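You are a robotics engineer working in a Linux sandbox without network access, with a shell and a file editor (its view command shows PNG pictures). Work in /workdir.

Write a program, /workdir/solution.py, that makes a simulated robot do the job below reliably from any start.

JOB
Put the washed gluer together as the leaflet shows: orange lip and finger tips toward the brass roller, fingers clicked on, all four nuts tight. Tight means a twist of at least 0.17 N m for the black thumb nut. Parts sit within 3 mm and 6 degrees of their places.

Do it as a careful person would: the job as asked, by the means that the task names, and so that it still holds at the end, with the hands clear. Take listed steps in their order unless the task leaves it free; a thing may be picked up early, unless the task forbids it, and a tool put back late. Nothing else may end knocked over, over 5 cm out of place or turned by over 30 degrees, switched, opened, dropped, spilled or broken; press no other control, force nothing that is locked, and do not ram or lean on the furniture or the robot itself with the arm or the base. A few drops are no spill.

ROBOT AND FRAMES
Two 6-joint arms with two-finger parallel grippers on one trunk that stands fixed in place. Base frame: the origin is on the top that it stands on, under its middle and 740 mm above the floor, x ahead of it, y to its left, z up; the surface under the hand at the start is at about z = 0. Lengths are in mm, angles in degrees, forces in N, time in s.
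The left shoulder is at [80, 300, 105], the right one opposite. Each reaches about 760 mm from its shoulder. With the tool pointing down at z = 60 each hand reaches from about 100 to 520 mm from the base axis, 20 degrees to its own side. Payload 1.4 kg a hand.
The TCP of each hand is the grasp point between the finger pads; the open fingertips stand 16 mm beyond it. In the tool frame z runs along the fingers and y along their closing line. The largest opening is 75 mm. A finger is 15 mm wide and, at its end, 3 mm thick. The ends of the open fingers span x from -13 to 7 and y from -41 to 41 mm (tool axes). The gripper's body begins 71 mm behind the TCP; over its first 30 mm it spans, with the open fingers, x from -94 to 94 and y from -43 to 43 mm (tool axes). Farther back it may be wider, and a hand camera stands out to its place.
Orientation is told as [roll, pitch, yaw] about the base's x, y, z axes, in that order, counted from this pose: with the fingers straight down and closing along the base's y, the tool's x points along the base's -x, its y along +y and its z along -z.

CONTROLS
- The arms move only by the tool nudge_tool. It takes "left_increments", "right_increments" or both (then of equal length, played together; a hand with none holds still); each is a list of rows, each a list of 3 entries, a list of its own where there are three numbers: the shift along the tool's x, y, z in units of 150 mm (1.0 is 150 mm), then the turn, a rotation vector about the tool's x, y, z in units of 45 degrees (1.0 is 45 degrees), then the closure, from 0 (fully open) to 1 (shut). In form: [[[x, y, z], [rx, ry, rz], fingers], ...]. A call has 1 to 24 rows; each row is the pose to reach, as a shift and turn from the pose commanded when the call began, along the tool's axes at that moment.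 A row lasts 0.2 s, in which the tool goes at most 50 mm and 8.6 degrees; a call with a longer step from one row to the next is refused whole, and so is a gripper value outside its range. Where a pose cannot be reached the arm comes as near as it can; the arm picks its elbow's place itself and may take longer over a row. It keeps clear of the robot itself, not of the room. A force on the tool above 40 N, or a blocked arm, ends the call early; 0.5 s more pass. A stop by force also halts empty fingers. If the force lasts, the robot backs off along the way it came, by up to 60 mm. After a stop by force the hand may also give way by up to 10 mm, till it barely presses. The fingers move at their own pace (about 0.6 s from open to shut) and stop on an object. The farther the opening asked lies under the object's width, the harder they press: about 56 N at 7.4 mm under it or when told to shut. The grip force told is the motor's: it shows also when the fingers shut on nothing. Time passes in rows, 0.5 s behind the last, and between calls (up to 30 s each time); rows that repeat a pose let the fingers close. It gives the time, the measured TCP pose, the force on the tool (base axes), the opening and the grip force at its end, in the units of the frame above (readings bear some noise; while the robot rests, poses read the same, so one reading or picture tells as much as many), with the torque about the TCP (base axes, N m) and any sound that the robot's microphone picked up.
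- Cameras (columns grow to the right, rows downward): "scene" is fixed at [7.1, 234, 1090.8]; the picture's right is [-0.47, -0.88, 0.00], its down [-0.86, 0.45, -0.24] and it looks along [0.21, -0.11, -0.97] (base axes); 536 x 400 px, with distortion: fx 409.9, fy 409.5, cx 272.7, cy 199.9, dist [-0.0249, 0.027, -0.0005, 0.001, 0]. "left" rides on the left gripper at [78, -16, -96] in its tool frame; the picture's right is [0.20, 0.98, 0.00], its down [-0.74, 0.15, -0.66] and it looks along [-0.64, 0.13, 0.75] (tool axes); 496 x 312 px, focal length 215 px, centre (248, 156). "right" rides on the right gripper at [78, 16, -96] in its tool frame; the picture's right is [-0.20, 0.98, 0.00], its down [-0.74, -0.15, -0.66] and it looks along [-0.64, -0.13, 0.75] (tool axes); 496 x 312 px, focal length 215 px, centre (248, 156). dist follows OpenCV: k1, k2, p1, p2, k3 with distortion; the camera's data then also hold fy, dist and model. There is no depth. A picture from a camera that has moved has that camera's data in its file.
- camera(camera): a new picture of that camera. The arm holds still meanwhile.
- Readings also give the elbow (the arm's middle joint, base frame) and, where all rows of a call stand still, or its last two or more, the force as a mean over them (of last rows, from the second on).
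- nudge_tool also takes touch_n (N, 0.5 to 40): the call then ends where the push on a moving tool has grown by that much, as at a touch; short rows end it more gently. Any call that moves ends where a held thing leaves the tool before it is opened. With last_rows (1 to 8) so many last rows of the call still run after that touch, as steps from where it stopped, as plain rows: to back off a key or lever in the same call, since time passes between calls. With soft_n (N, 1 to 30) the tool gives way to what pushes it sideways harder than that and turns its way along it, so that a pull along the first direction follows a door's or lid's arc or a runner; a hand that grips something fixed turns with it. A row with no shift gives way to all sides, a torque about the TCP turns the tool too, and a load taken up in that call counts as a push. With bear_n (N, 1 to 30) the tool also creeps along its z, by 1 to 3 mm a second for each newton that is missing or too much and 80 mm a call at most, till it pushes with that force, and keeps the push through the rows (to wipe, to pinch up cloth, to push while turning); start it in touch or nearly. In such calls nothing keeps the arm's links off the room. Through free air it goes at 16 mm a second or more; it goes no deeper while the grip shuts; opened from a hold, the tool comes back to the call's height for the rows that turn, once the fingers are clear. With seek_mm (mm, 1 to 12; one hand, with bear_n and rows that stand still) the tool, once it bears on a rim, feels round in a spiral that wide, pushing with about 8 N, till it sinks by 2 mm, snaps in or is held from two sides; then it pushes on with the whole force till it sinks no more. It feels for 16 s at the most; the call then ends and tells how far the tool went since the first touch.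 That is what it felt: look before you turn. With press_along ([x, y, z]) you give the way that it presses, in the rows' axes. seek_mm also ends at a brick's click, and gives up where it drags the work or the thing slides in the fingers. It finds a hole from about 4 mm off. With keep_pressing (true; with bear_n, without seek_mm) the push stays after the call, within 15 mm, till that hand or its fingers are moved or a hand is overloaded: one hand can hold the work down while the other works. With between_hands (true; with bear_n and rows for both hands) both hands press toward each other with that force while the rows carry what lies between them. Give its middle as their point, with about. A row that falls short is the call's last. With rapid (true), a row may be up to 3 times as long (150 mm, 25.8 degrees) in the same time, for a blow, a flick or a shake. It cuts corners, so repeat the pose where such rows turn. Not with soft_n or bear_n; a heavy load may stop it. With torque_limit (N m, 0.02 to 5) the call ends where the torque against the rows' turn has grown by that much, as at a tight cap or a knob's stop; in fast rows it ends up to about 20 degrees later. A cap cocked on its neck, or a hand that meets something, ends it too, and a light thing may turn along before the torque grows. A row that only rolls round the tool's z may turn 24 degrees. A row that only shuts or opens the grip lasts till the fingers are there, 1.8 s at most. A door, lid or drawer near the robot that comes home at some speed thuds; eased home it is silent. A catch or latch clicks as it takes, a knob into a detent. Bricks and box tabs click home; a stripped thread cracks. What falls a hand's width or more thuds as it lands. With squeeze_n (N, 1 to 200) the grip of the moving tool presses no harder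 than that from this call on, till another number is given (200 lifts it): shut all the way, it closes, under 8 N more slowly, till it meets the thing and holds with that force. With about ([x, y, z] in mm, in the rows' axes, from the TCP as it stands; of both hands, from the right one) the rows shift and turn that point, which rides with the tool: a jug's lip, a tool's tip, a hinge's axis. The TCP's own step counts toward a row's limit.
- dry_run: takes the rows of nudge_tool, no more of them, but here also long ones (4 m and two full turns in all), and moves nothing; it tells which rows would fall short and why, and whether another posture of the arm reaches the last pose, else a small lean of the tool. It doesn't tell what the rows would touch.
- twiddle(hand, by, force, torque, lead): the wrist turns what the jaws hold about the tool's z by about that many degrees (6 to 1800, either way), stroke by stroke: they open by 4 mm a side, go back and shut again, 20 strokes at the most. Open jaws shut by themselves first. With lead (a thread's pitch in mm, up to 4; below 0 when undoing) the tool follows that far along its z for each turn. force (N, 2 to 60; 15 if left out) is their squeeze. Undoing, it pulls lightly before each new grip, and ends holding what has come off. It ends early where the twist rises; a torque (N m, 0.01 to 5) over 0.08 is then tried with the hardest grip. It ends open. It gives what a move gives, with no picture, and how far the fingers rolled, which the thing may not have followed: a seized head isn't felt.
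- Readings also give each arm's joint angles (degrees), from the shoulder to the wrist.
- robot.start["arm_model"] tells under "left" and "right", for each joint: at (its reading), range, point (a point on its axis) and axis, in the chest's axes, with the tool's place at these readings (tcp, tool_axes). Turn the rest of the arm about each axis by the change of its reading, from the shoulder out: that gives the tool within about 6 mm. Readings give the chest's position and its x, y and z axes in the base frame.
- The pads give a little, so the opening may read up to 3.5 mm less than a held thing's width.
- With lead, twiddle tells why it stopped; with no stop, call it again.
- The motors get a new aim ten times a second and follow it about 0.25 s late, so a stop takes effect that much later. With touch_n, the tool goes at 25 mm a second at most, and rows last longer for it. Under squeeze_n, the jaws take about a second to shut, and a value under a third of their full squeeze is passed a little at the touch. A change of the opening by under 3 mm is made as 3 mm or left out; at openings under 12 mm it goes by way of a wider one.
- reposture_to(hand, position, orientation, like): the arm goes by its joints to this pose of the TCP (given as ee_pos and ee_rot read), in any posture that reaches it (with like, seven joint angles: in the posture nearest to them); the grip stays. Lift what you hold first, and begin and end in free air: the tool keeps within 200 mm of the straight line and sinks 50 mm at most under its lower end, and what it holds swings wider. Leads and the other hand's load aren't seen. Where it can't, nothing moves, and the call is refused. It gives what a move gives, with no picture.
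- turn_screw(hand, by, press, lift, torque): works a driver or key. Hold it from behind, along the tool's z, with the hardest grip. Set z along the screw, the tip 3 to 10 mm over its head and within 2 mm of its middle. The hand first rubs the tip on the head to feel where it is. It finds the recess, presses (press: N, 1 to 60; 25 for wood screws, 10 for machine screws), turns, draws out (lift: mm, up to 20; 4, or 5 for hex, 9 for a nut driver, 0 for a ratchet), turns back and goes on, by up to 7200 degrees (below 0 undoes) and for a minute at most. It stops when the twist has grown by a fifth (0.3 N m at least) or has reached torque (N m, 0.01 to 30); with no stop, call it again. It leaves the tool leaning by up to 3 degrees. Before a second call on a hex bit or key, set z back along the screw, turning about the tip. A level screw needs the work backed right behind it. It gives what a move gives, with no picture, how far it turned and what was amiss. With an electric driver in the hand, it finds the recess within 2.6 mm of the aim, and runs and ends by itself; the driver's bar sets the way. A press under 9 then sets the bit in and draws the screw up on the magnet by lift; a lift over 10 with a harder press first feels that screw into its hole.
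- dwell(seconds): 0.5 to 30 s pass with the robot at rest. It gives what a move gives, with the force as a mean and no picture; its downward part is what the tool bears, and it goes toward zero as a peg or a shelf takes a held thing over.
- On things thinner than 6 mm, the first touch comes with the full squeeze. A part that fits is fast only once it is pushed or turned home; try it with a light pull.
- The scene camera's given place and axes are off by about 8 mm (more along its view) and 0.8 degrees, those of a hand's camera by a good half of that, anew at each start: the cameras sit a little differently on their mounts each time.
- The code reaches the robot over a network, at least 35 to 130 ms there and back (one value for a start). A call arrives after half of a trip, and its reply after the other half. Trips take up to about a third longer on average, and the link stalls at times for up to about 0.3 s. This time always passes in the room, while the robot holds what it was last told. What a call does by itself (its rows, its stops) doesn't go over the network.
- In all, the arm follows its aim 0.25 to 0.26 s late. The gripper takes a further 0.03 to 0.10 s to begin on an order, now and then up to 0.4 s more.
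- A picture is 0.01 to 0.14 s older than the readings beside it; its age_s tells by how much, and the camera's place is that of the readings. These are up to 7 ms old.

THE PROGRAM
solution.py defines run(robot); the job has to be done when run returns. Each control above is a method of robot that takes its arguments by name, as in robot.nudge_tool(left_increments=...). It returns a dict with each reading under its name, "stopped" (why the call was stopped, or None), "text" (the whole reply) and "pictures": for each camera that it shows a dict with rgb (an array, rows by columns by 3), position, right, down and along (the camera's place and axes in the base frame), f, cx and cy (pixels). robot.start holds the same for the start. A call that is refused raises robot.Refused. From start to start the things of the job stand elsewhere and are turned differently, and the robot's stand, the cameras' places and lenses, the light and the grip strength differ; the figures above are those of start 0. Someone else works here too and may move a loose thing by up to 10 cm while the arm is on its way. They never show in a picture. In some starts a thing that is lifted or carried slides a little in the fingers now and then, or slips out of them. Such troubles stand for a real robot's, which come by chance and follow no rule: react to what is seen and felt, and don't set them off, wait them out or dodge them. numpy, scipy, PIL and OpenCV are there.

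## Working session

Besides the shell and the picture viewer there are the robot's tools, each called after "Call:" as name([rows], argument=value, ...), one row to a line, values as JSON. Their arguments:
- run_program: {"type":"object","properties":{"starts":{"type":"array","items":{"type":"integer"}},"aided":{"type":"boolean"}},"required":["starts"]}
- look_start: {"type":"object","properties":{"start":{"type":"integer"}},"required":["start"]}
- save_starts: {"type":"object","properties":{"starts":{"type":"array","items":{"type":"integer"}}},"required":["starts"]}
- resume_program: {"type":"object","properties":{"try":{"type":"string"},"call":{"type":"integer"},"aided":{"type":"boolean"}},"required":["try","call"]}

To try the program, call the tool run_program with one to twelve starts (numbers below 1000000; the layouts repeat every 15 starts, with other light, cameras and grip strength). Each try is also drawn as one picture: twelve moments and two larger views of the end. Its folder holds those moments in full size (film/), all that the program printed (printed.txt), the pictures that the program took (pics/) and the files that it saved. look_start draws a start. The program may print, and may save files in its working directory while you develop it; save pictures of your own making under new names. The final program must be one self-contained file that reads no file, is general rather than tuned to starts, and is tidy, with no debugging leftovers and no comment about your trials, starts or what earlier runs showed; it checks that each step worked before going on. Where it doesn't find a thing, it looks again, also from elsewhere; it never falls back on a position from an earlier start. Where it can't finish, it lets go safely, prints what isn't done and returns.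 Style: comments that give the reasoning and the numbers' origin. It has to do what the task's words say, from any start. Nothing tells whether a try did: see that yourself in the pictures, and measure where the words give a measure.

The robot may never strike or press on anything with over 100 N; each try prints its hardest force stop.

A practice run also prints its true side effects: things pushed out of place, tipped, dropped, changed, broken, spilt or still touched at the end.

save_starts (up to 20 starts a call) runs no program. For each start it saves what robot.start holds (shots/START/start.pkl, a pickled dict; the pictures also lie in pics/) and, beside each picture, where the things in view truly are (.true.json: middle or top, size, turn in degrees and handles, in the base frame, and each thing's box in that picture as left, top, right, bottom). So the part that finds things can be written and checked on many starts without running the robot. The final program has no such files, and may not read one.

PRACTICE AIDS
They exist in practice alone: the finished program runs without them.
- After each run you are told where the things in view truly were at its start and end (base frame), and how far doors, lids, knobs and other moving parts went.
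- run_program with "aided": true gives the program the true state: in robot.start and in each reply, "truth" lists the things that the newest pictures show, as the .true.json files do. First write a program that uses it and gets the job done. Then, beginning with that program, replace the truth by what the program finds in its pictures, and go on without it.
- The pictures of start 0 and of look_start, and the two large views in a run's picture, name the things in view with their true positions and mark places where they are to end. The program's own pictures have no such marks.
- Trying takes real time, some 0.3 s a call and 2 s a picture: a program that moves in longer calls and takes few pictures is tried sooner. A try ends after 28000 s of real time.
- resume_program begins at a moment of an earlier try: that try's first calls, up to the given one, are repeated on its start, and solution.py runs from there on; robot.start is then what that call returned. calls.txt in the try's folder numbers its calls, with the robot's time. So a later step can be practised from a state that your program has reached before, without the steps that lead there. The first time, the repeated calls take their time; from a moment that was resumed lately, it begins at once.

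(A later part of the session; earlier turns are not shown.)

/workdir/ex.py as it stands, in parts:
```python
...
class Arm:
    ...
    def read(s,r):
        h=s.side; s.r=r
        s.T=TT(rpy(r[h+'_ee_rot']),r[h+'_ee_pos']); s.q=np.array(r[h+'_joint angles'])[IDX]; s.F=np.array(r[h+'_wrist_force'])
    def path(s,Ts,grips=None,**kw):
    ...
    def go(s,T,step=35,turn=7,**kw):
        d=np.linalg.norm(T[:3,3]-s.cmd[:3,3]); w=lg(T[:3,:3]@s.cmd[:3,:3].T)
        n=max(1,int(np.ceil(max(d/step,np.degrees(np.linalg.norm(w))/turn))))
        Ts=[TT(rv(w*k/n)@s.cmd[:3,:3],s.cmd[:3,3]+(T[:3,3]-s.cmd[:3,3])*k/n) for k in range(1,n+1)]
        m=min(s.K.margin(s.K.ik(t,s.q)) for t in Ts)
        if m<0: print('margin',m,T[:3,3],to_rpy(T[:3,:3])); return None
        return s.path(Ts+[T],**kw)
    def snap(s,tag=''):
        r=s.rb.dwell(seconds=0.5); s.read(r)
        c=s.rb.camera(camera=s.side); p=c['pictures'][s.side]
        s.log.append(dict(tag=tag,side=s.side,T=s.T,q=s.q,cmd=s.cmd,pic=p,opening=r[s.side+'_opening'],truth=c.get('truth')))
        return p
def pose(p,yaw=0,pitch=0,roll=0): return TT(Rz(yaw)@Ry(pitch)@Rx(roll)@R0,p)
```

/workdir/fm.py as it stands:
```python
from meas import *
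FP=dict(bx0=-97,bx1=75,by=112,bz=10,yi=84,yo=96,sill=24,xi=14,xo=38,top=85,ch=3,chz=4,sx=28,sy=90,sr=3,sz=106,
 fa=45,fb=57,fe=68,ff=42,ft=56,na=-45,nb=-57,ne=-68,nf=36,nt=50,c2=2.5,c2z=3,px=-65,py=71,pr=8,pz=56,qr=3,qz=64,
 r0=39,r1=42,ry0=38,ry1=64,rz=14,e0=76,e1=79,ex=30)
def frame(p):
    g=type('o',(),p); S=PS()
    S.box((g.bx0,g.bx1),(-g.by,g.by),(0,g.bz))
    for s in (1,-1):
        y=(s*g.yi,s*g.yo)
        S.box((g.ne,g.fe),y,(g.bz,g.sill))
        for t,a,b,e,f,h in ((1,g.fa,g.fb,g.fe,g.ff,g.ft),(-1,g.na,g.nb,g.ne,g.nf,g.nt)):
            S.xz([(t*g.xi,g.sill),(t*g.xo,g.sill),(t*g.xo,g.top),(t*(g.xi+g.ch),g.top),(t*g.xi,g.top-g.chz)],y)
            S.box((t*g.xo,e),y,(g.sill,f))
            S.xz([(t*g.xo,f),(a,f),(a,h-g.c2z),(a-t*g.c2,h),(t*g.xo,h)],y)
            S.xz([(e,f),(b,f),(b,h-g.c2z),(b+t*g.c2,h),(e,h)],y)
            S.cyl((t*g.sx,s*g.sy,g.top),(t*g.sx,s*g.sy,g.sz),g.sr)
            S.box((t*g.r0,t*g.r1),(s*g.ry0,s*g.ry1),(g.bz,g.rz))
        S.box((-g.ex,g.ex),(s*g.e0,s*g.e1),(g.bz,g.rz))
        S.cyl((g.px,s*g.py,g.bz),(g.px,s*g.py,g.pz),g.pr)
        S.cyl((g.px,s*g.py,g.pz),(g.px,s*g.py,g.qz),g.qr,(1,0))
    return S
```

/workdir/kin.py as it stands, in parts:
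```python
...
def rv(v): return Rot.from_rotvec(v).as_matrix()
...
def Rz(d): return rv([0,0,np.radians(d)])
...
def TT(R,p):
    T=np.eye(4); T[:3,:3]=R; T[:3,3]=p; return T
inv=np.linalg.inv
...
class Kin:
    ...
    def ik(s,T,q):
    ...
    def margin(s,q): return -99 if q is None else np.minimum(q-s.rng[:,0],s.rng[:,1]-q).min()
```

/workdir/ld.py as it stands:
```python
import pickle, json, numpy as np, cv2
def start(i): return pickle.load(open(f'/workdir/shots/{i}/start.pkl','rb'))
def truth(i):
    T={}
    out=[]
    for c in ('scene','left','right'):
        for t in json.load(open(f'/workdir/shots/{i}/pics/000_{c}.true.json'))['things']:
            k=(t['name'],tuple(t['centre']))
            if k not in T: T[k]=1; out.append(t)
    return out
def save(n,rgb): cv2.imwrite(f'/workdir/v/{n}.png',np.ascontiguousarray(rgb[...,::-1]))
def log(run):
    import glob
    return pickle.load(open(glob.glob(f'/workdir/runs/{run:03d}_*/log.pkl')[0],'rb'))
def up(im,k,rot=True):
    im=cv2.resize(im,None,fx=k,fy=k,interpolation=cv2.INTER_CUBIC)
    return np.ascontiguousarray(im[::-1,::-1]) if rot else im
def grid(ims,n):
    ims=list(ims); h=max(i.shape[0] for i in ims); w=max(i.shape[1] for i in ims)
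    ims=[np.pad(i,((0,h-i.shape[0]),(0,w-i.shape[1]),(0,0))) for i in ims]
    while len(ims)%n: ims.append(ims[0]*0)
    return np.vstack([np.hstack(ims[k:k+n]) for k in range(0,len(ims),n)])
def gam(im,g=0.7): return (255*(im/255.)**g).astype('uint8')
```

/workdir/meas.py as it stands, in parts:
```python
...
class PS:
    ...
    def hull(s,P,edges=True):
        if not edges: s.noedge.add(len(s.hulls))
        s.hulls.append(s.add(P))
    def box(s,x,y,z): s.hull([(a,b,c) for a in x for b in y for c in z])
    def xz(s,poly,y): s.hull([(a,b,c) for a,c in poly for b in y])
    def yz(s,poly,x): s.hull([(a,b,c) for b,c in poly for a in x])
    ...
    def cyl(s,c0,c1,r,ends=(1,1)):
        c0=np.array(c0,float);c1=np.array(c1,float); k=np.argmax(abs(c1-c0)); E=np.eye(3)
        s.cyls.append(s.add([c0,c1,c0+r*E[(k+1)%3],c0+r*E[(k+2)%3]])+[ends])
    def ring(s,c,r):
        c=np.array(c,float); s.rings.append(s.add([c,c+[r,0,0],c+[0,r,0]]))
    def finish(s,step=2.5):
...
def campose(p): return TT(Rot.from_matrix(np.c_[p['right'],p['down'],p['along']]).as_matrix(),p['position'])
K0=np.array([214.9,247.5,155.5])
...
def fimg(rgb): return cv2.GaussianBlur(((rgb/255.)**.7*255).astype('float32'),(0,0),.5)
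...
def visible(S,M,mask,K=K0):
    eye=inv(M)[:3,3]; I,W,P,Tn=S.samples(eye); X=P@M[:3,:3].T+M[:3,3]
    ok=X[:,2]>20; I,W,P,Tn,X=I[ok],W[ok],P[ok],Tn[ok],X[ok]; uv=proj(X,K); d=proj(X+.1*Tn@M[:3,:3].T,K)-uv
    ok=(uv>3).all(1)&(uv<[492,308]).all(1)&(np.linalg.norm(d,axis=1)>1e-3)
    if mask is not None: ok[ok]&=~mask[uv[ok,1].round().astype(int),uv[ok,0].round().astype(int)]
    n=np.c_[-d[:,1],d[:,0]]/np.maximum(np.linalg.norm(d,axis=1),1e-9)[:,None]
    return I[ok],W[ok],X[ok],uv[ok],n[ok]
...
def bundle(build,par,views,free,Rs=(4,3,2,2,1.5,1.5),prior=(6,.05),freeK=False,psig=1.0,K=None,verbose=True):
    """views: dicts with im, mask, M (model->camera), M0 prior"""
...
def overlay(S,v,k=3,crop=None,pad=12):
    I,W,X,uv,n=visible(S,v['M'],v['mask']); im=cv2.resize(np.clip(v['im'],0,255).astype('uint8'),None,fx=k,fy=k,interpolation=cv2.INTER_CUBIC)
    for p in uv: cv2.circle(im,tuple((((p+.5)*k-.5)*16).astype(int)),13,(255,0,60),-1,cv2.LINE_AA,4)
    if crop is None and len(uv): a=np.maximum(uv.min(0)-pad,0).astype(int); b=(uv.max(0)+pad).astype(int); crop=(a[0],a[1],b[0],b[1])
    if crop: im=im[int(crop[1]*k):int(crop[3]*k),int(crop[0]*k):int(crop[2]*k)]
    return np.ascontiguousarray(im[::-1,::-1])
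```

View /workdir/v/a.png

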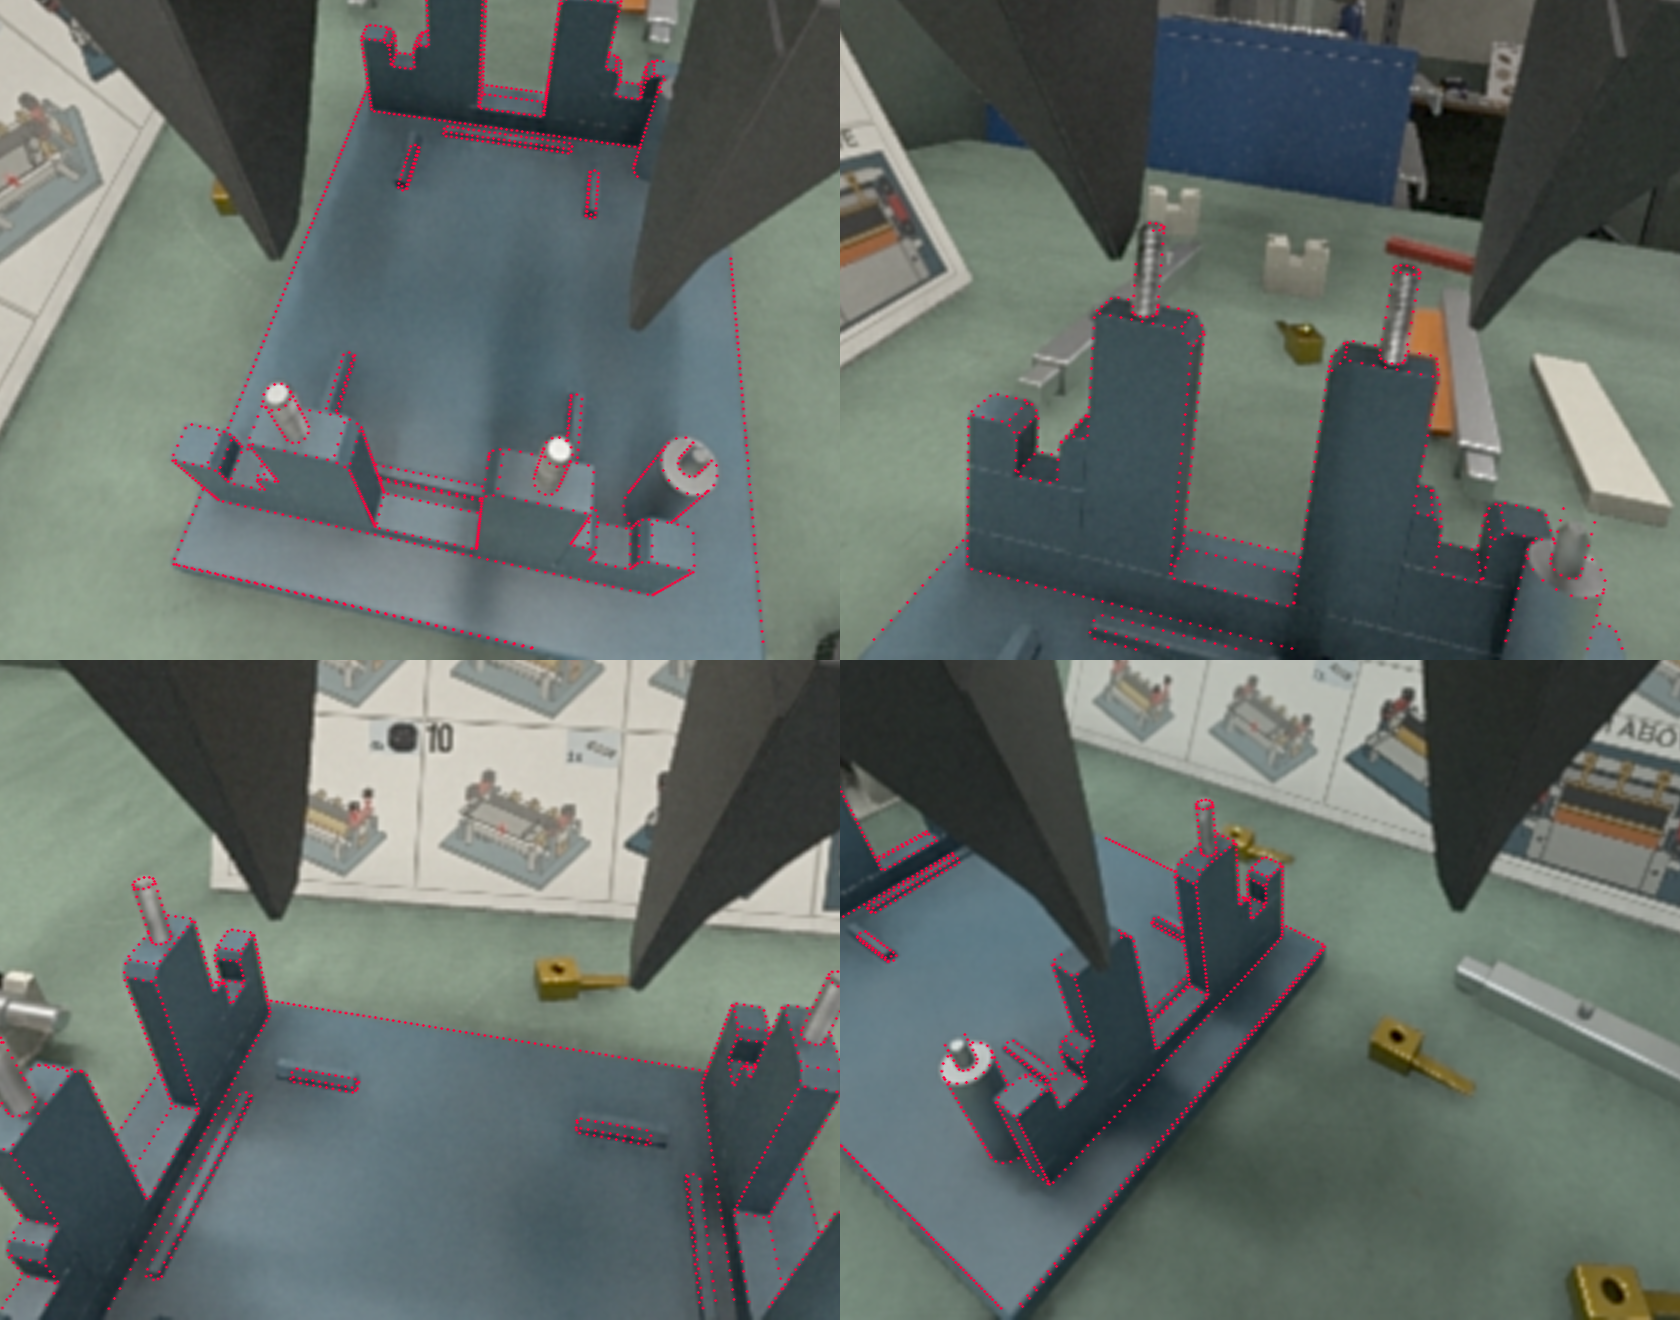

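```bash
cd /workdir; python3 - <<'E'
import re
s=open('fm.py').read()
s=s.replace("S.box((t*g.r0,t*g.r1),(s*g.ry0,s*g.ry1),(g.bz,g.rz))","S.xz([(t*g.r0,g.bz),(t*g.r1,g.bz),(t*g.r1,g.rz),(t*(g.r0+g.rc),g.rz),(t*g.r0,g.rz-g.rcz)],(s*g.ry0,s*g.ry1))")
s=s.replace("S.box((-g.ex,g.ex),(s*g.e0,s*g.e1),(g.bz,g.rz))","S.yz([(s*g.e0,g.bz),(s*g.e1,g.bz),(s*g.e1,g.rz),(s*(g.e0+g.rc),g.rz),(s*g.e0,g.rz-g.rcz)],(-g.ex,g.ex))")
s=s.replace("S.box((g.bx0,g.bx1),(-g.by,g.by),(0,g.bz))","S.box((g.bx0,g.bx1),(-g.by,g.by),(g.b0,g.bz))")
open('fm.py','w').write(s)
E
cat > t3.py <<'E'
from fm import *
p,V=pickle.load(open('t2.pkl','rb')); L=log(5); mask=pickle.load(open('mask5.pkl','rb'))
dz=10-p['bz']
for k in 'bz sill top sz ff ft nf nt pz rz'.split(): p[k]+=dz
p.update(b0=0,rc=1.5,rcz=2,rz=14.5,ry0=40,ry1=70,qz=66,r0=38.7,e0=74.8)
for v in V: v['M']=v['M']@TT(np.eye(3),[0,0,-dz]); v['M0']=v['M'].copy()
# other views: start from the correction of the nearest fitted view of the same hand
for i in list(range(12,31))+[72,73,22,30]:
    if i in [v['i'] for v in V]: continue
    n=min((v for v in V if L[v['i']]['side']==L[i]['side']),key=lambda v:np.abs(L[v['i']]['q']-L[i]['q']).sum())
    M=inv(campose(L[i]['pic']))@campose(L[n['i']]['pic'])@n['M']
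    v=dict(im=fimg(L[i]['pic']['rgb']),mask=mask[L[i]['side']],M=M,M0=M,i=i)
    bundle(frame,p,[v],[],Rs=(12,10,8,6,4,3,2),verbose=False); print(i,round(v['fit'],2),end='; ')
    if v['fit']>.7: v['M0']=v['M'].copy(); V.append(v)
free=[k for k in p if k not in('sy','bz','qz')]
p=bundle(frame,p,V,free,Rs=(4,3,3,2,2,2),psig=2)
p=bundle(frame,p,V,free,Rs=(2,2,1.5,1.5),psig=2,freeK=True)
S=frame(p).finish(); pickle.dump((p,V),open('t3.pkl','wb'))
W=None
for v in sorted(V,key=lambda v:v['i']):
    l=L[v['i']]; W=campose(l['pic'])@v['M']; print(v['i'],l['side'],l['q'].round(0),W[:3,3].round(1),np.degrees(lg(W[:3,:3])).round(1))
E
python3 t3.py
```

```text
16 0.84; 18 0.78; 20 0.52; 22 0.65; 24 0.71; 27 0.39; 28 0.63; 30 0.57; 72 0.68; 73 0.24; 22 0.65; 30 0.57; bx0=-98.75(0.07), bx1=73.95(0.05), by=113.67(0.05), yi=85.01(0.03), yo=94.72(0.03), sill=21.34(0.05), xi=15.13(0.02), xo=37.76(0.03), top=85.57(0.06), ch=2.35(0.05), chz=4.02(0.09), sx=28.02(0.02), sr=2.80(0.02), sz=105.77(0.08), fa=44.52(0.06), fb=55.61(0.05), fe=67.72(0.05), ff=39.64(0.08), ft=53.57(0.06), na=-44.47(0.04), nb=-55.29(0.05), ne=-67.78(0.06), nf=39.39(0.09), nt=53.40(0.07), c2=1.85(0.04), c2z=3.31(0.10), px=-65.75(0.04), py=71.83(0.05), pr=6.99(0.02), pz=58.73(0.09), qr=2.76(0.05), r0=38.58(0.03), r1=42.62(0.05), ry0=40.15(0.08), ry1=70.09(0.09), rz=13.28(0.07), e0=74.90(0.04), e1=78.51(0.04), ex=29.70(0.07), b0=-2.71(0.23), rc=1.11(1.15), rcz=0.15(0.08) K [214.9 247.5 155.5] rms 0.26 fit [0.84, 0.82, 0.84, 0.9, 0.89, 0.87, 0.93, 0.9, 0.83, 0.86, 0.87, 0.86, 0.84, 0.81]
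bx0=-98.93(0.07), bx1=73.91(0.06), by=113.61(0.06), yi=85.03(0.03), yo=94.76(0.03), sill=21.27(0.06), xi=15.15(0.02), xo=37.77(0.03), top=85.53(0.07), ch=2.32(0.05), chz=4.05(0.09), sx=28.01(0.03), sr=2.83(0.02), sz=105.69(0.09), fa=44.51(0.06), fb=55.62(0.05), fe=67.70(0.05), ff=39.57(0.09), ft=53.52(0.06), na=-44.50(0.04), nb=-55.33(0.05), ne=-67.85(0.06), nf=39.39(0.09), nt=53.38(0.08), c2=1.84(0.05), c2z=3.26(0.10), px=-65.82(0.04), py=71.89(0.05), pr=7.00(0.02), pz=58.70(0.10), qr=2.76(0.05), r0=38.52(0.03), r1=42.25(0.06), ry0=40.17(0.08), ry1=70.11(0.10), rz=13.48(0.07), e0=74.88(0.04), e1=78.43(0.05), ex=29.68(0.08), b0=-3.17(0.24), rc=1.11(1.15), rcz=0.32(0.08) K [214.83 247.56 155.37] rms 0.21 fit [0.85, 0.85, 0.85, 0.89, 0.89, 0.89, 0.93, 0.91, 0.82, 0.87, 0.87, 0.87, 0.86, 0.9]
12 left [ 38.  22.  77.  81.  89. -52.] [351.7  54.2   2.3] [-2.8  0.1  1. ]
13 left [ 42.  28.  68.  84.  89. -48.] [350.   53.6   0.6] [-3.   0.4  1. ]
14 left [ 42.  25.  69.  73.  75. -46.] [350.2  49.8   0.6] [-3.1  0.5  0.7]
15 left [ 41.  17.  89.  46.  61. -42.] [350.7  50.2   1.8] [-2.9  0.4  0.4]
16 left [ 33.   8. 107.  27.  46. -41.] [350.9  50.4   3.8] [-3.5  0.2  0.5]
17 left [37. 13. 81. 67. 86. -7.] [354.   49.6   2.7] [-2.7 -0.3  0.6]
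18 left [28. 26. 72. 78. 90.  8.] [356.   54.2   2. ] [-2.3 -0.7  1.1]
19 left [24. 22. 76. 82. 90. 24.] [355.   55.    3.1] [-1.9 -0.5  1.2]
21 left [39. 22. 73. 73. 99. 38.] [353.8  52.    1.3] [-2.2 -0.2  0.8]
23 left [ 51.  32.  58.  73. 109.  48.] [351.6  50.5  -1.1] [-2.6  0.2  0.7]
24 left [25.  9. 90. 77. 98. 55.] [357.6  54.7   3.5] [-1.8 -0.5  1.1]
25 right [36. 16. 80. 75. 87. -8.] [350.1  69.4   6.2] [ 2.8  3.1 -0.6]
26 right [ 50.  40.  49.  68.  70. -34.] [344.9  66.9   3.2] [2.  3.8 0.6]
29 right [39. 34. 57. 82. 95. 38.] [354.3  65.7   5.9] [ 2.9  3.  -0.8]
```

```bash
cd /workdir; cat >> meas.py <<'E'
def coarse(S,v,R=25,turns=(0,)):
    im=cv2.GaussianBlur(v['im'],(0,0),.6); gx=cv2.Sobel(im,cv2.CV_32F,1,0)/8; gy=cv2.Sobel(im,cv2.CV_32F,0,1)/8
    G=[]
    for k in range(8):
        a=k*np.pi/8; al=np.linalg.norm(gx*np.cos(a)+gy*np.sin(a),axis=2); ac=np.linalg.norm(-gx*np.sin(a)+gy*np.cos(a),axis=2)
        g=np.clip(al-ac,0,10); g[v['mask']]=2; G.append(np.pad(cv2.GaussianBlur(g,(0,0),.8),R,constant_values=2))
    best=(-1,)
    for t in turns:
      for sc in (.95,1,1.05):
        M=v['M']@TT(Rz(t),[0,0,0]); M[:3,3]*=sc
        I,W,X,uv,n=visible(S,M,v['mask']); b=np.round(np.arctan2(n[:,1],n[:,0])/np.pi*8).astype(int)%8; acc=0
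        if len(uv)<10: continue
        for (x,y),k in zip(uv.round().astype(int),b): acc=acc+G[k][y:y+2*R+1,x:x+2*R+1]
        acc=acc/len(uv); y,x=np.unravel_index(acc.argmax(),acc.shape)
        if acc.max()>best[0]:
            M=M.copy(); M[:2,3]+=np.array([x-R,y-R])*X[:,2].mean()/K0[0]; best=(acc.max(),M)
    if best[0]>0: v['M']=best[1]; v['M0']=best[1].copy()
    return best[0]
E
cat > pm.py <<'E'
from meas import *
def o(p): return type('o',(),p)
# part axes as in the frame: y along the rollers
def bearing(p):
    g=o(p); S=PS()
    S.box((-g.gx,g.gx),(-g.hy,g.hy),(0,g.uz))
    for t in (1,-1):
        S.xz([(t*g.ux,g.uz),(t*g.gx,g.uz),(t*g.gx,g.h),(t*(g.ux+g.cx),g.h),(t*g.ux,g.h-g.cz)],(-g.hy,g.hy))
        for s in (1,-1): S.box((t*g.gx,t*g.hx),(s*g.gy,s*g.hy),(0,g.h))
    return S
def finger(p):
    g=o(p); S=PS()
    S.box((g.x0,g.x1),(-g.hy,g.hy),(0,g.h)); S.ring((0,0,g.h),g.r)
    S.hull([(g.x0,s*g.ty,z) for s in (1,-1) for z in (g.z0,g.z1)]+[(g.xt,s*g.ty2,z) for s in (1,-1) for z in (g.z2,g.z3)])
    return S
def bar(g):
    S=PS(); S.box((-g.hx,g.hx),(-g.hy,g.hy),(0,g.h))
    for s in (1,-1): S.box((-g.tx,g.tx),(s*g.hy,s*g.L),(g.t0,g.t1))
    return S
def wiper(p):
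    g=o(p); S=bar(g); S.xz([(g.hx,g.l0),(g.hx,g.l1),(g.lx,g.l3),(g.lx,g.l2)],(-g.ly,g.ly)); return S
def peg(p):
    g=o(p); S=bar(g)
    for s in (1,0,-1): S.cyl((0,s*g.py,g.h),(0,s*g.py,g.pz),g.pr)
    return S
def cap(p):
    g=o(p); S=PS(); S.box((-g.hx,g.hx),(-g.hy,g.hy),(0,g.h))
    for s in (1,-1): S.ring((s*g.px,0,g.h),g.r)
    return S
def nut(p):
    g=o(p); S=PS(); S.cyl((0,0,0),(0,0,g.h),g.R); S.ring((0,0,g.h),g.r); return S
def plate(p):
    g=o(p); S=PS(); S.box((-g.hx,g.hx),(-g.hy,g.hy),(0,g.h))
    for s in (1,-1): S.box((-g.rx,g.rx),(s*g.r0,s*g.r1),(g.h,g.rz)); S.ring((g.px,s*g.py,g.h),g.r)
    return S
def pan(p):
    g=o(p); S=PS(); S.box((-g.hx+g.w,g.hx-g.w),(-g.hy+g.c,g.hy-g.c),(0,g.f))
    for s in (1,-1):
        S.box((s*g.hx,s*(g.hx-g.w)),(-g.hy+g.c,g.hy-g.c),(0,g.h)); S.box((-g.hx+g.c,g.hx-g.c),(s*g.hy,s*(g.hy-g.w)),(0,g.h))
    return S
def roller(p):
    g=o(p); S=PS(); S.cyl((0,-g.b,0),(0,g.b,0),g.R)
    for s in (1,-1): S.cyl((0,s*g.b,0),(0,s*g.c,0),g.r1); S.cyl((0,s*g.c,0),(0,s*g.L,0),g.r2)
    return S
B=dict(hx=19,hy=9.5,gx=14.6,gy=5.6,ux=5.3,uz=14,h=30,cx=3,cz=3)
BAR=dict(hx=8,hy=84,h=16,tx=5,L=98,t0=3,t1=13)
PARTS=dict(
 bronze=(bearing,B,['hx'],[(253,399,0),-99+90],range(59,64)),
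 nylon=(bearing,dict(B,h=32,uz=18,ux=4.5),['hx'],[(379,-282,0),-79+90],range(31,36)),
 finger=(finger,dict(x0=-9,x1=9,hy=7,h=14,r=3.5,ty=3,ty2=3,z0=5,z1=8,z2=5,z3=7,xt=-34),['xt'],[(378,-198,0),135],range(47,52)),
 wiper=(wiper,dict(BAR,l0=3,l1=6,l2=3,l3=6,lx=29,ly=62),['L'],[(280.5,-208,0),-1],range(36,43)),
 peg=(peg,dict(BAR,py=42,pz=21,pr=2.7),['L'],[(453,-208,0),-2],[43,44,45,46,31,32,29,25]),
 cap=(cap,dict(hx=39,hy=9,h=10,px=28,r=3.6),['hx'],[(283,-390,0),-18],range(52,55)),
 nut=(nut,dict(R=12,h=13,r=3.3),['h'],[(224,163,0),0],[74,75,64]),
 plate=(plate,dict(hx=28,hy=82,h=2,rx=28,r0=62,r1=65,rz=14,px=0,py=72,r=3.6),['hy'],[(106,-103,0),5],range(55,59)),
 pan=(pan,dict(hx=38,hy=74,h=24,w=2,c=6,f=2),['hy','c'],[(213,280,0),-8],range(64,68)),
 brass=(roller,dict(R=20,b=65,c=80,r1=7,r2=5,L=100),['L'],[(324,315,25),0],[68,69,70,71,19,72]),
 black=(roller,dict(R=14,b=65,c=80,r1=6,r2=4,L=100),['L'],[(396,315,25),0],[68,69,70,71,19,72,73]))
if __name__=='__main__':
    import sys
    L=log(5); mask=pickle.load(open('mask5.pkl','rb')); ims=[]
    for name in sys.argv[1:]:
        b,p,fix,(c,yaw),idx=PARTS[name]; S=b(p).finish(1.5); V=[]
        for i in idx:
            l=L[i]; C=campose(l['pic'])
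            # mean rotation error of the hand, about the TCP
            e=rv(np.radians([-2.3,-.3,1] if l['side']=='left' else [2.7,3.2,-.4])).T
            C=TT(e,l['T'][:3,3]-e@l['T'][:3,3])@C
            v=dict(im=fimg(l['pic']['rgb']),mask=mask[l['side']],M=inv(C)@TT(Rz(yaw),c),i=i); v['M0']=v['M']
            coarse(S,v,30,range(-16,17,4) if name=='finger' else (-3,0,3)); V.append(v)
        bundle(b,p,V,[],Rs=(4,3),verbose=False)
        print(name,end=': '); p=bundle(b,p,V,[k for k in p if k not in fix],Rs=(5,4,3,3,2,2,1.5,1.5),psig=2,prior=(6,.03))
        S=b(p).finish(1.5 if name in('bronze','nylon','finger','nut') else 2.5)
        for v in V[:4]:
            im=overlay(S,v,6); k=min(460/im.shape[1],300/im.shape[0]); ims.append(cv2.resize(im,None,fx=k,fy=k,interpolation=cv2.INTER_AREA))
        ims+=[ims[-1]*0]*(-len(ims)%4)
    save('a',grid(ims,4))
E
python3 pm.py bronze nylon finger cap nut
```

```text
bronze: hy=9.47(0.03), gx=14.80(0.06), gy=5.45(0.04), ux=5.42(0.04), uz=14.54(0.16), h=29.61(0.17), cx=2.09(0.06), cz=3.12(0.13) K [214.9 247.5 155.5] rms 0.19 fit [0.9, 0.97, 0.86, 0.97, 0.93]
nylon: hy=9.50(0.03), gx=14.71(0.05), gy=5.31(0.04), ux=5.38(0.04), uz=19.08(0.19), h=31.52(0.19), cx=2.07(0.07), cz=3.32(0.11) K [214.9 247.5 155.5] rms 0.17 fit [0.9, 0.88, 0.9, 0.94, 0.91]
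finger: x0=-8.87(0.09), x1=8.77(0.12), hy=6.89(0.05), h=13.44(0.18), r=3.15(0.06), ty=3.07(0.07), ty2=3.00(0.06), z0=6.35(0.21), z1=6.36(0.21), z2=3.47(0.26), z3=3.48(0.26) K [214.9 247.5 155.5] rms 0.19 fit [0.92, 0.95, 0.95, 0.96, 0.89]
cap: hy=8.87(0.04), h=8.97(0.13), px=28.17(0.08), r=3.42(0.05) K [214.9 247.5 155.5] rms 0.19 fit [0.99, 0.89, 0.99]
nut: R=12.50(0.17), r=3.02(0.07) K [214.9 247.5 155.5] rms 0.15 fit [0.9, 0.99, 0.99]
```

View /workdir/v/a.png

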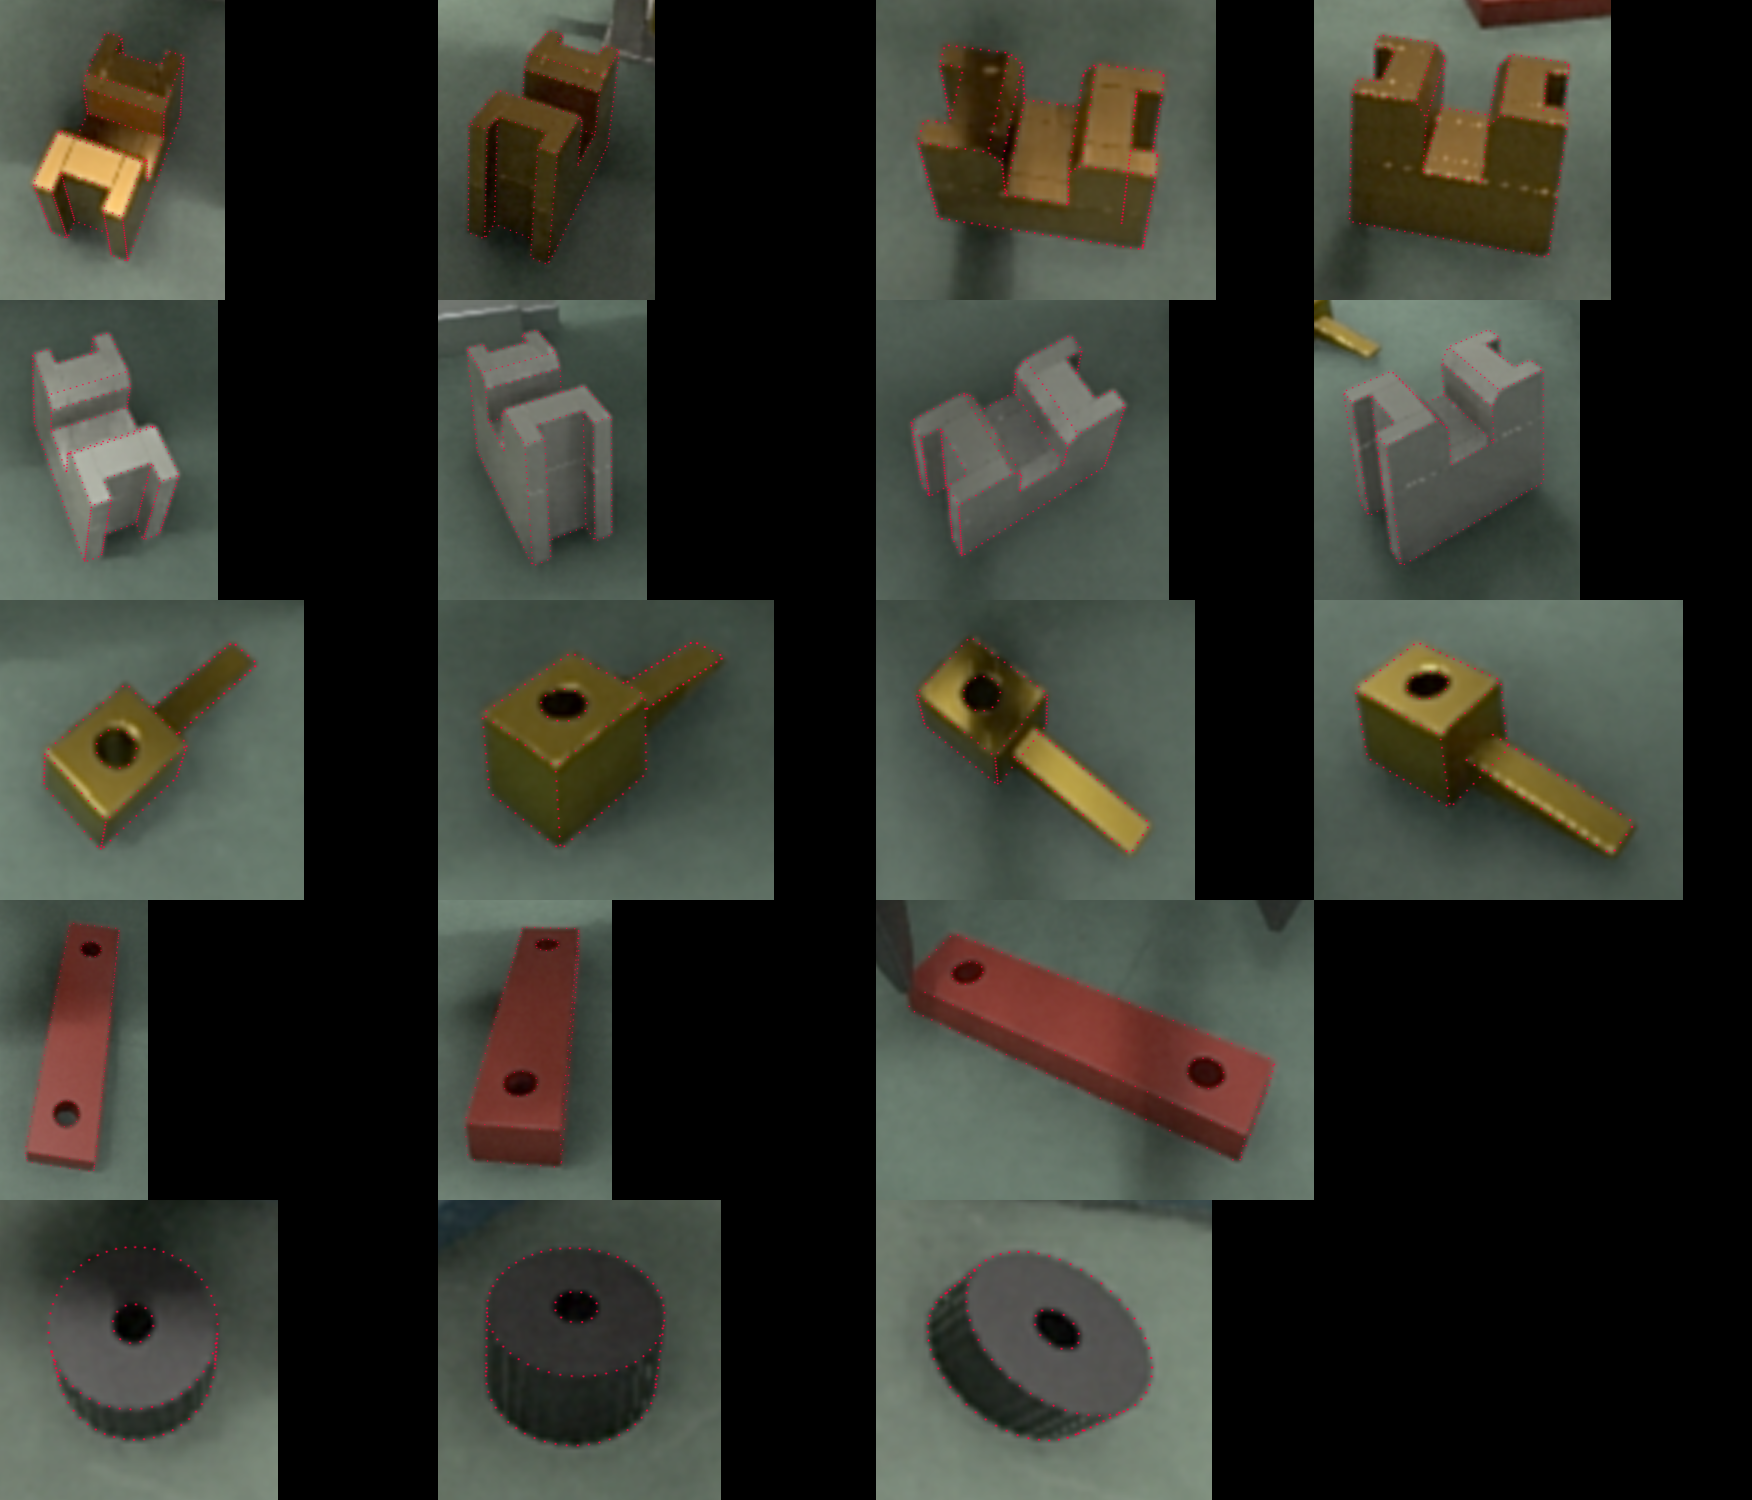

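```bash
cd /workdir; sed -i 's/z0=5,z1=8,z2=5,z3=7/z0=1,z1=6.5,z2=1,z3=3.5/' pm.py; python3 pm.py finger >/dev/null; python3 pm.py wiper peg plate pan brass black;  cp v/a.png v/b.png; python3 pm.py finger
```

```text
wiper: hx=7.71(0.03), hy=84.28(0.11), h=17.05(0.14), tx=4.78(0.05), t0=4.62(0.22), t1=14.04(0.15), l0=5.19(0.56), l1=9.17(0.28), l2=5.18(0.40), l3=6.37(0.17), lx=29.88(0.14), ly=63.61(0.13) K [214.9 247.5 155.5] rms 0.2 fit [0.69, 0.75, 0.91, 0.95, 0.91, 0.91, 0.87]
peg: hx=7.92(0.03), hy=84.16(0.09), h=14.97(0.08), tx=4.92(0.05), t0=2.93(0.14), t1=12.00(0.09), py=43.38(0.07), pz=20.99(0.12), pr=2.31(0.04) K [214.9 247.5 155.5] rms 0.19 fit [0.83, 0.87, 0.77, 0.75, 0.78, 0.88, 0.83, 0.89]
plate: hx=28.03(0.05), h=0.04(0.07), rx=28.00(0.10), r0=61.31(0.06), r1=64.35(0.09), rz=10.25(0.11), px=-0.23(0.12), py=71.95(0.13), r=3.31(0.08) K [214.9 247.5 155.5] rms 0.16 fit [0.96, 0.97, 0.98, 0.88]
pan: hx=38.32(0.05), h=24.13(0.16), w=2.14(0.04), f=1.46(0.17) K [214.9 247.5 155.5] rms 0.24 fit [0.56, 0.62, 0.6, 0.72]
brass: R=20.08(0.03), b=65.61(0.09), c=79.82(0.12), r1=7.14(0.08), r2=5.03(0.04) K [214.9 247.5 155.5] rms 0.19 fit [0.91, 0.83, 0.89, 0.98, 0.85, 0.89]
black: R=13.91(0.03), b=65.87(0.10), c=80.72(0.12), r1=5.36(0.10), r2=4.89(0.06) K [214.9 247.5 155.5] rms 0.19 fit [0.87, 0.78, 0.87, 0.61, 0.81, 0.86, 0.83]
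finger: x0=-8.79(0.09), x1=8.71(0.12), hy=6.82(0.05), h=13.22(0.18), r=3.13(0.06), ty=3.02(0.09), ty2=2.93(0.07), z0=0.81(0.31), z1=6.12(0.21), z2=2.89(0.26), z3=2.94(0.28) K [214.9 247.5 155.5] rms 0.19 fit [0.93, 0.97, 0.9, 0.94, 0.91]
```

View /workdir/v/b.png

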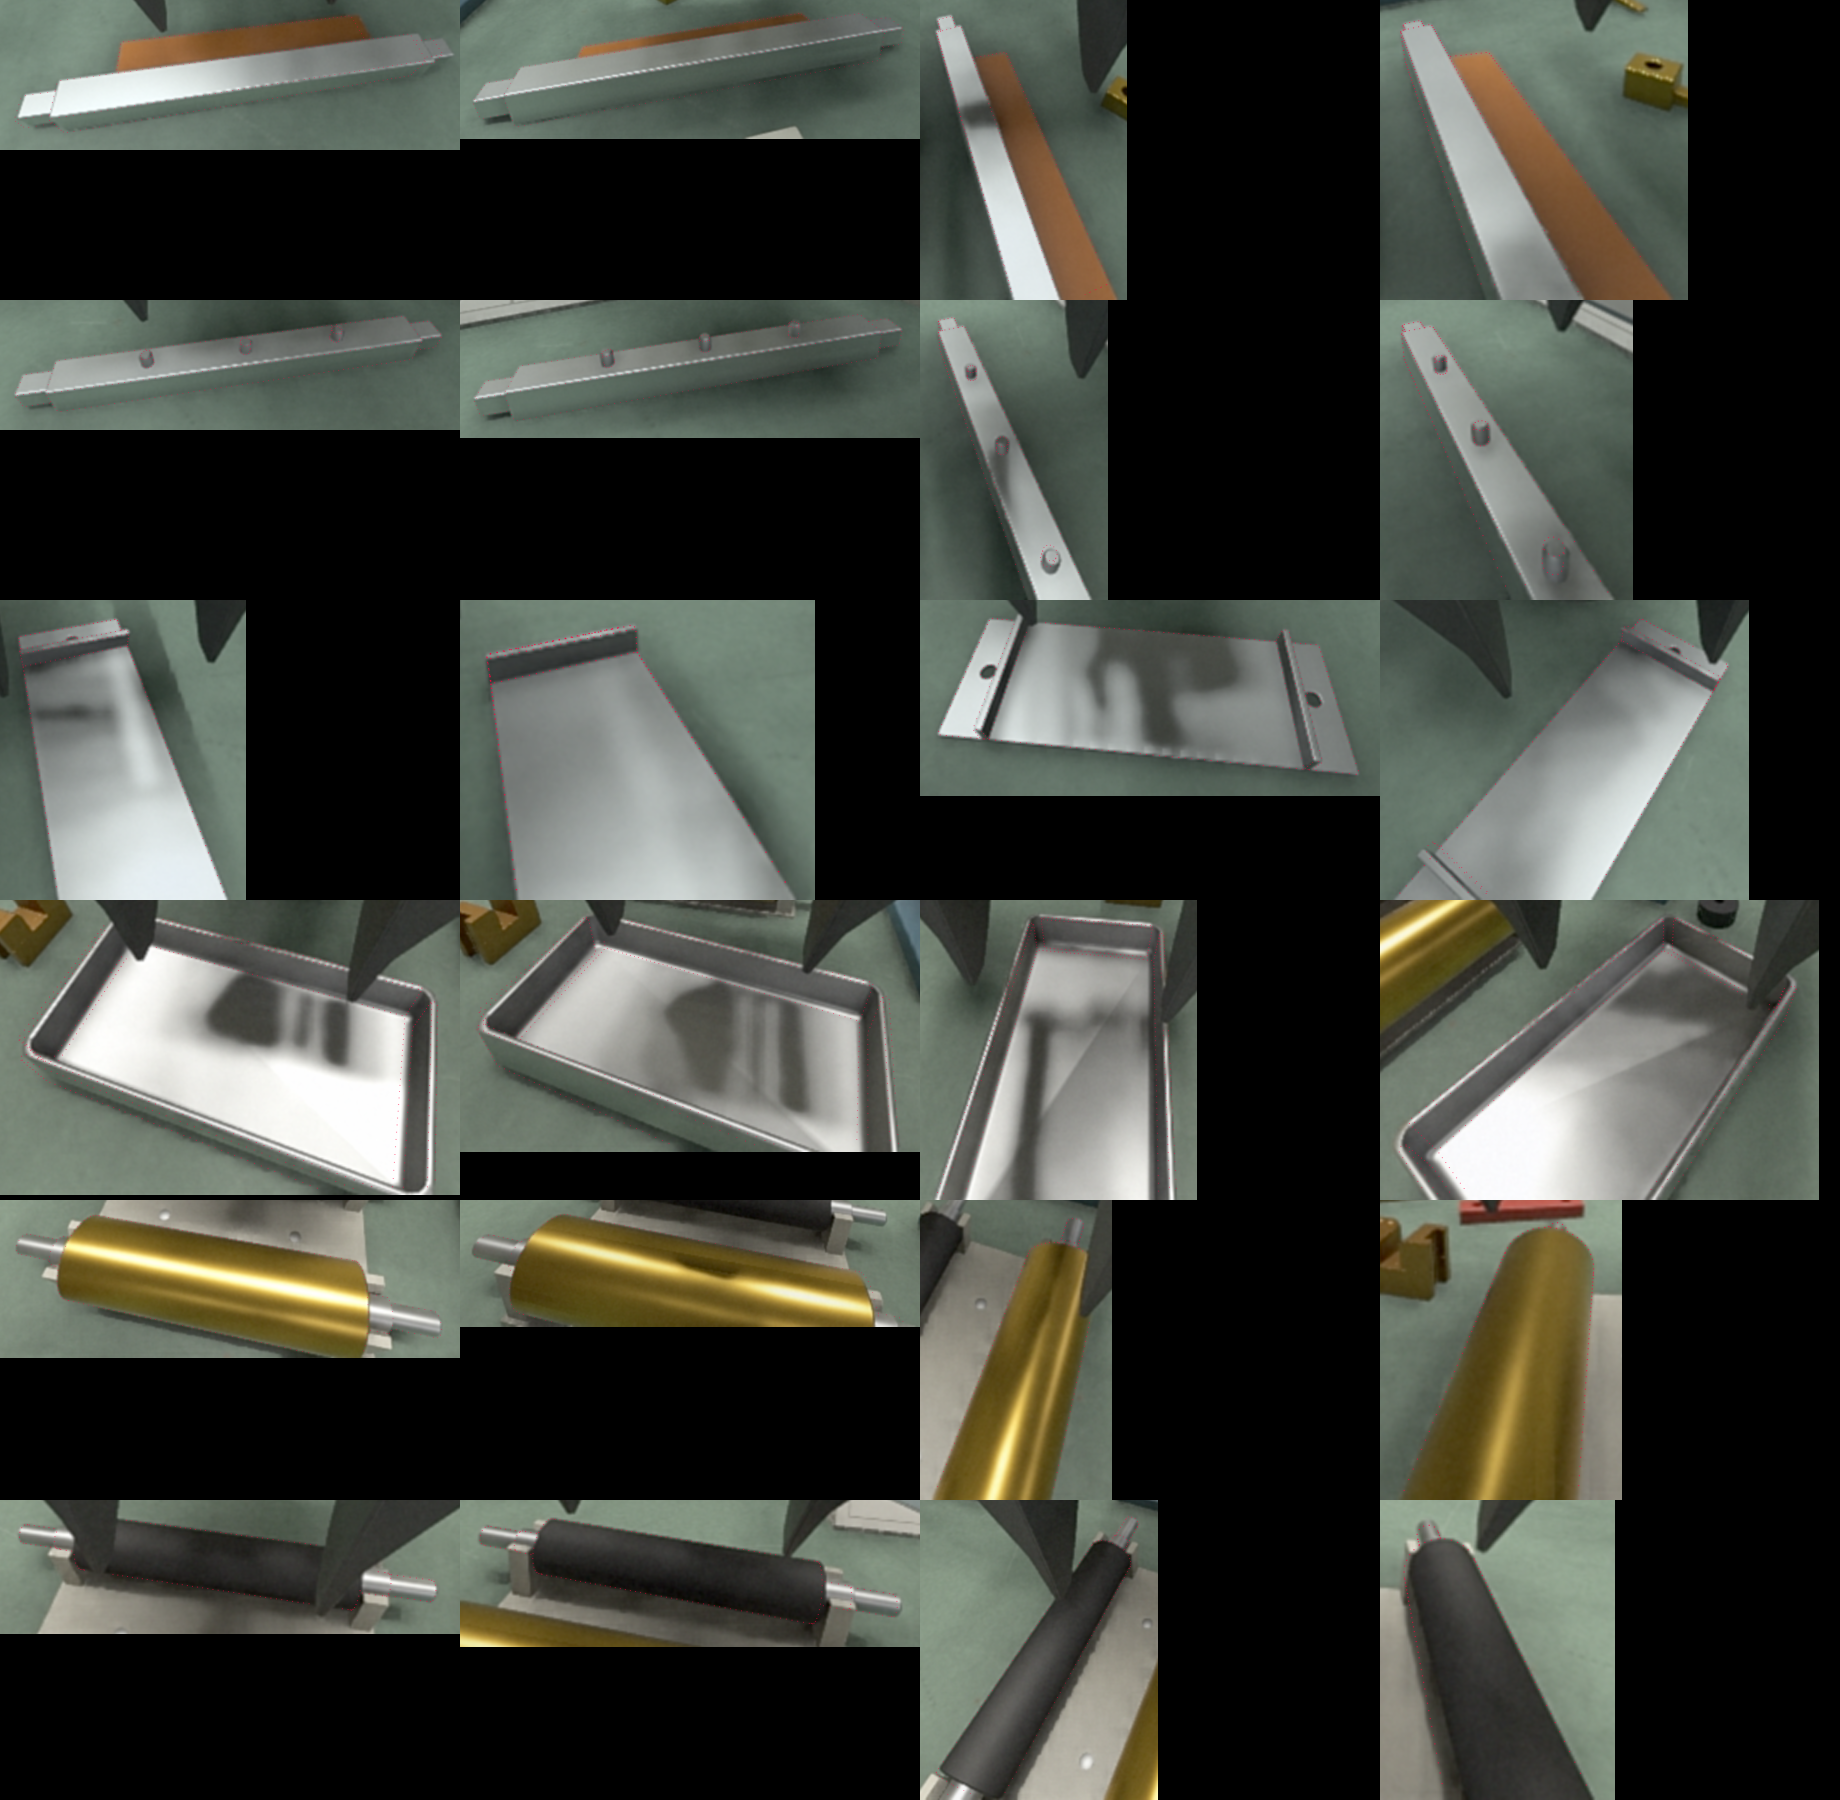

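```bash
cd /workdir; cat > solution.py <<'E'
import sys; sys.path.insert(0,'/workdir')
from ex import *
def run(robot):
    log=[]
    L=Arm(robot,'left',log); R=Arm(robot,'right',log)
    rng=np.random.default_rng(1)
    L.go(pose([370,280,190],0,-20)); R.go(pose([370,-280,190],0,-20))
    for A,s in ((L,1),(R,-1)):
        A.go(pose([400,s*130,190],-s*15,-30))
        for g in (0,.2,.4,.6,.8,1,0):
            A.grip=g; A.path([A.cmd]*4); A.snap('open'); print(g,A.r[A.side+'_opening'])
        A.go(pose([330,s*280,190],0,-20))
    R.go(pose([220,-110,130],90,-60))
    for p,yaw,pit in [([220,40,130],0,0),([220,60,130],-45,0),([220,40,130],-90,0),([220,40,130],-135,0),([220,80,130],50,0),([220,40,160],-90,-45)]:
        if L.go(pose(p,yaw,pit)):
            R.snap('other'); L.read(R.r); log[-1]['other']=L.T; 
    L.go(pose([250,280,150],0,0)); R.go(pose([300,-250,190],30,-25))
    # frame from many postures
    for A,s in ((L,1),(R,-1)):
        n=0
        for k in range(2000):
            p=np.array([rng.uniform(200,420),58+s*rng.uniform(-130,220),rng.uniform(140,230)])
            T=pose(p,-s*rng.uniform(-30,120),rng.uniform(-35,5),rng.uniform(-15,15))
            q=A.K.ik(T,A.q)
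            if A.K.margin(q)<4: continue
            c=(inv(T)@[350,58,30,1])[:3]-[78,-16*s,-96]; c/=np.linalg.norm(c)
            if c@[-.35,.05*s,.93]<.88: continue
            U=A.cmd
            if A.go(T) is None: continue
            A.snap('frame'); n+=1
            if n>=30: break
        A.go(pose([330,s*150,200],0,-25)); A.go(pose([300,s*300,170],0,-10))
    pickle.dump(log,open('log.pkl','wb'))
E
```

```text
(no output)
```

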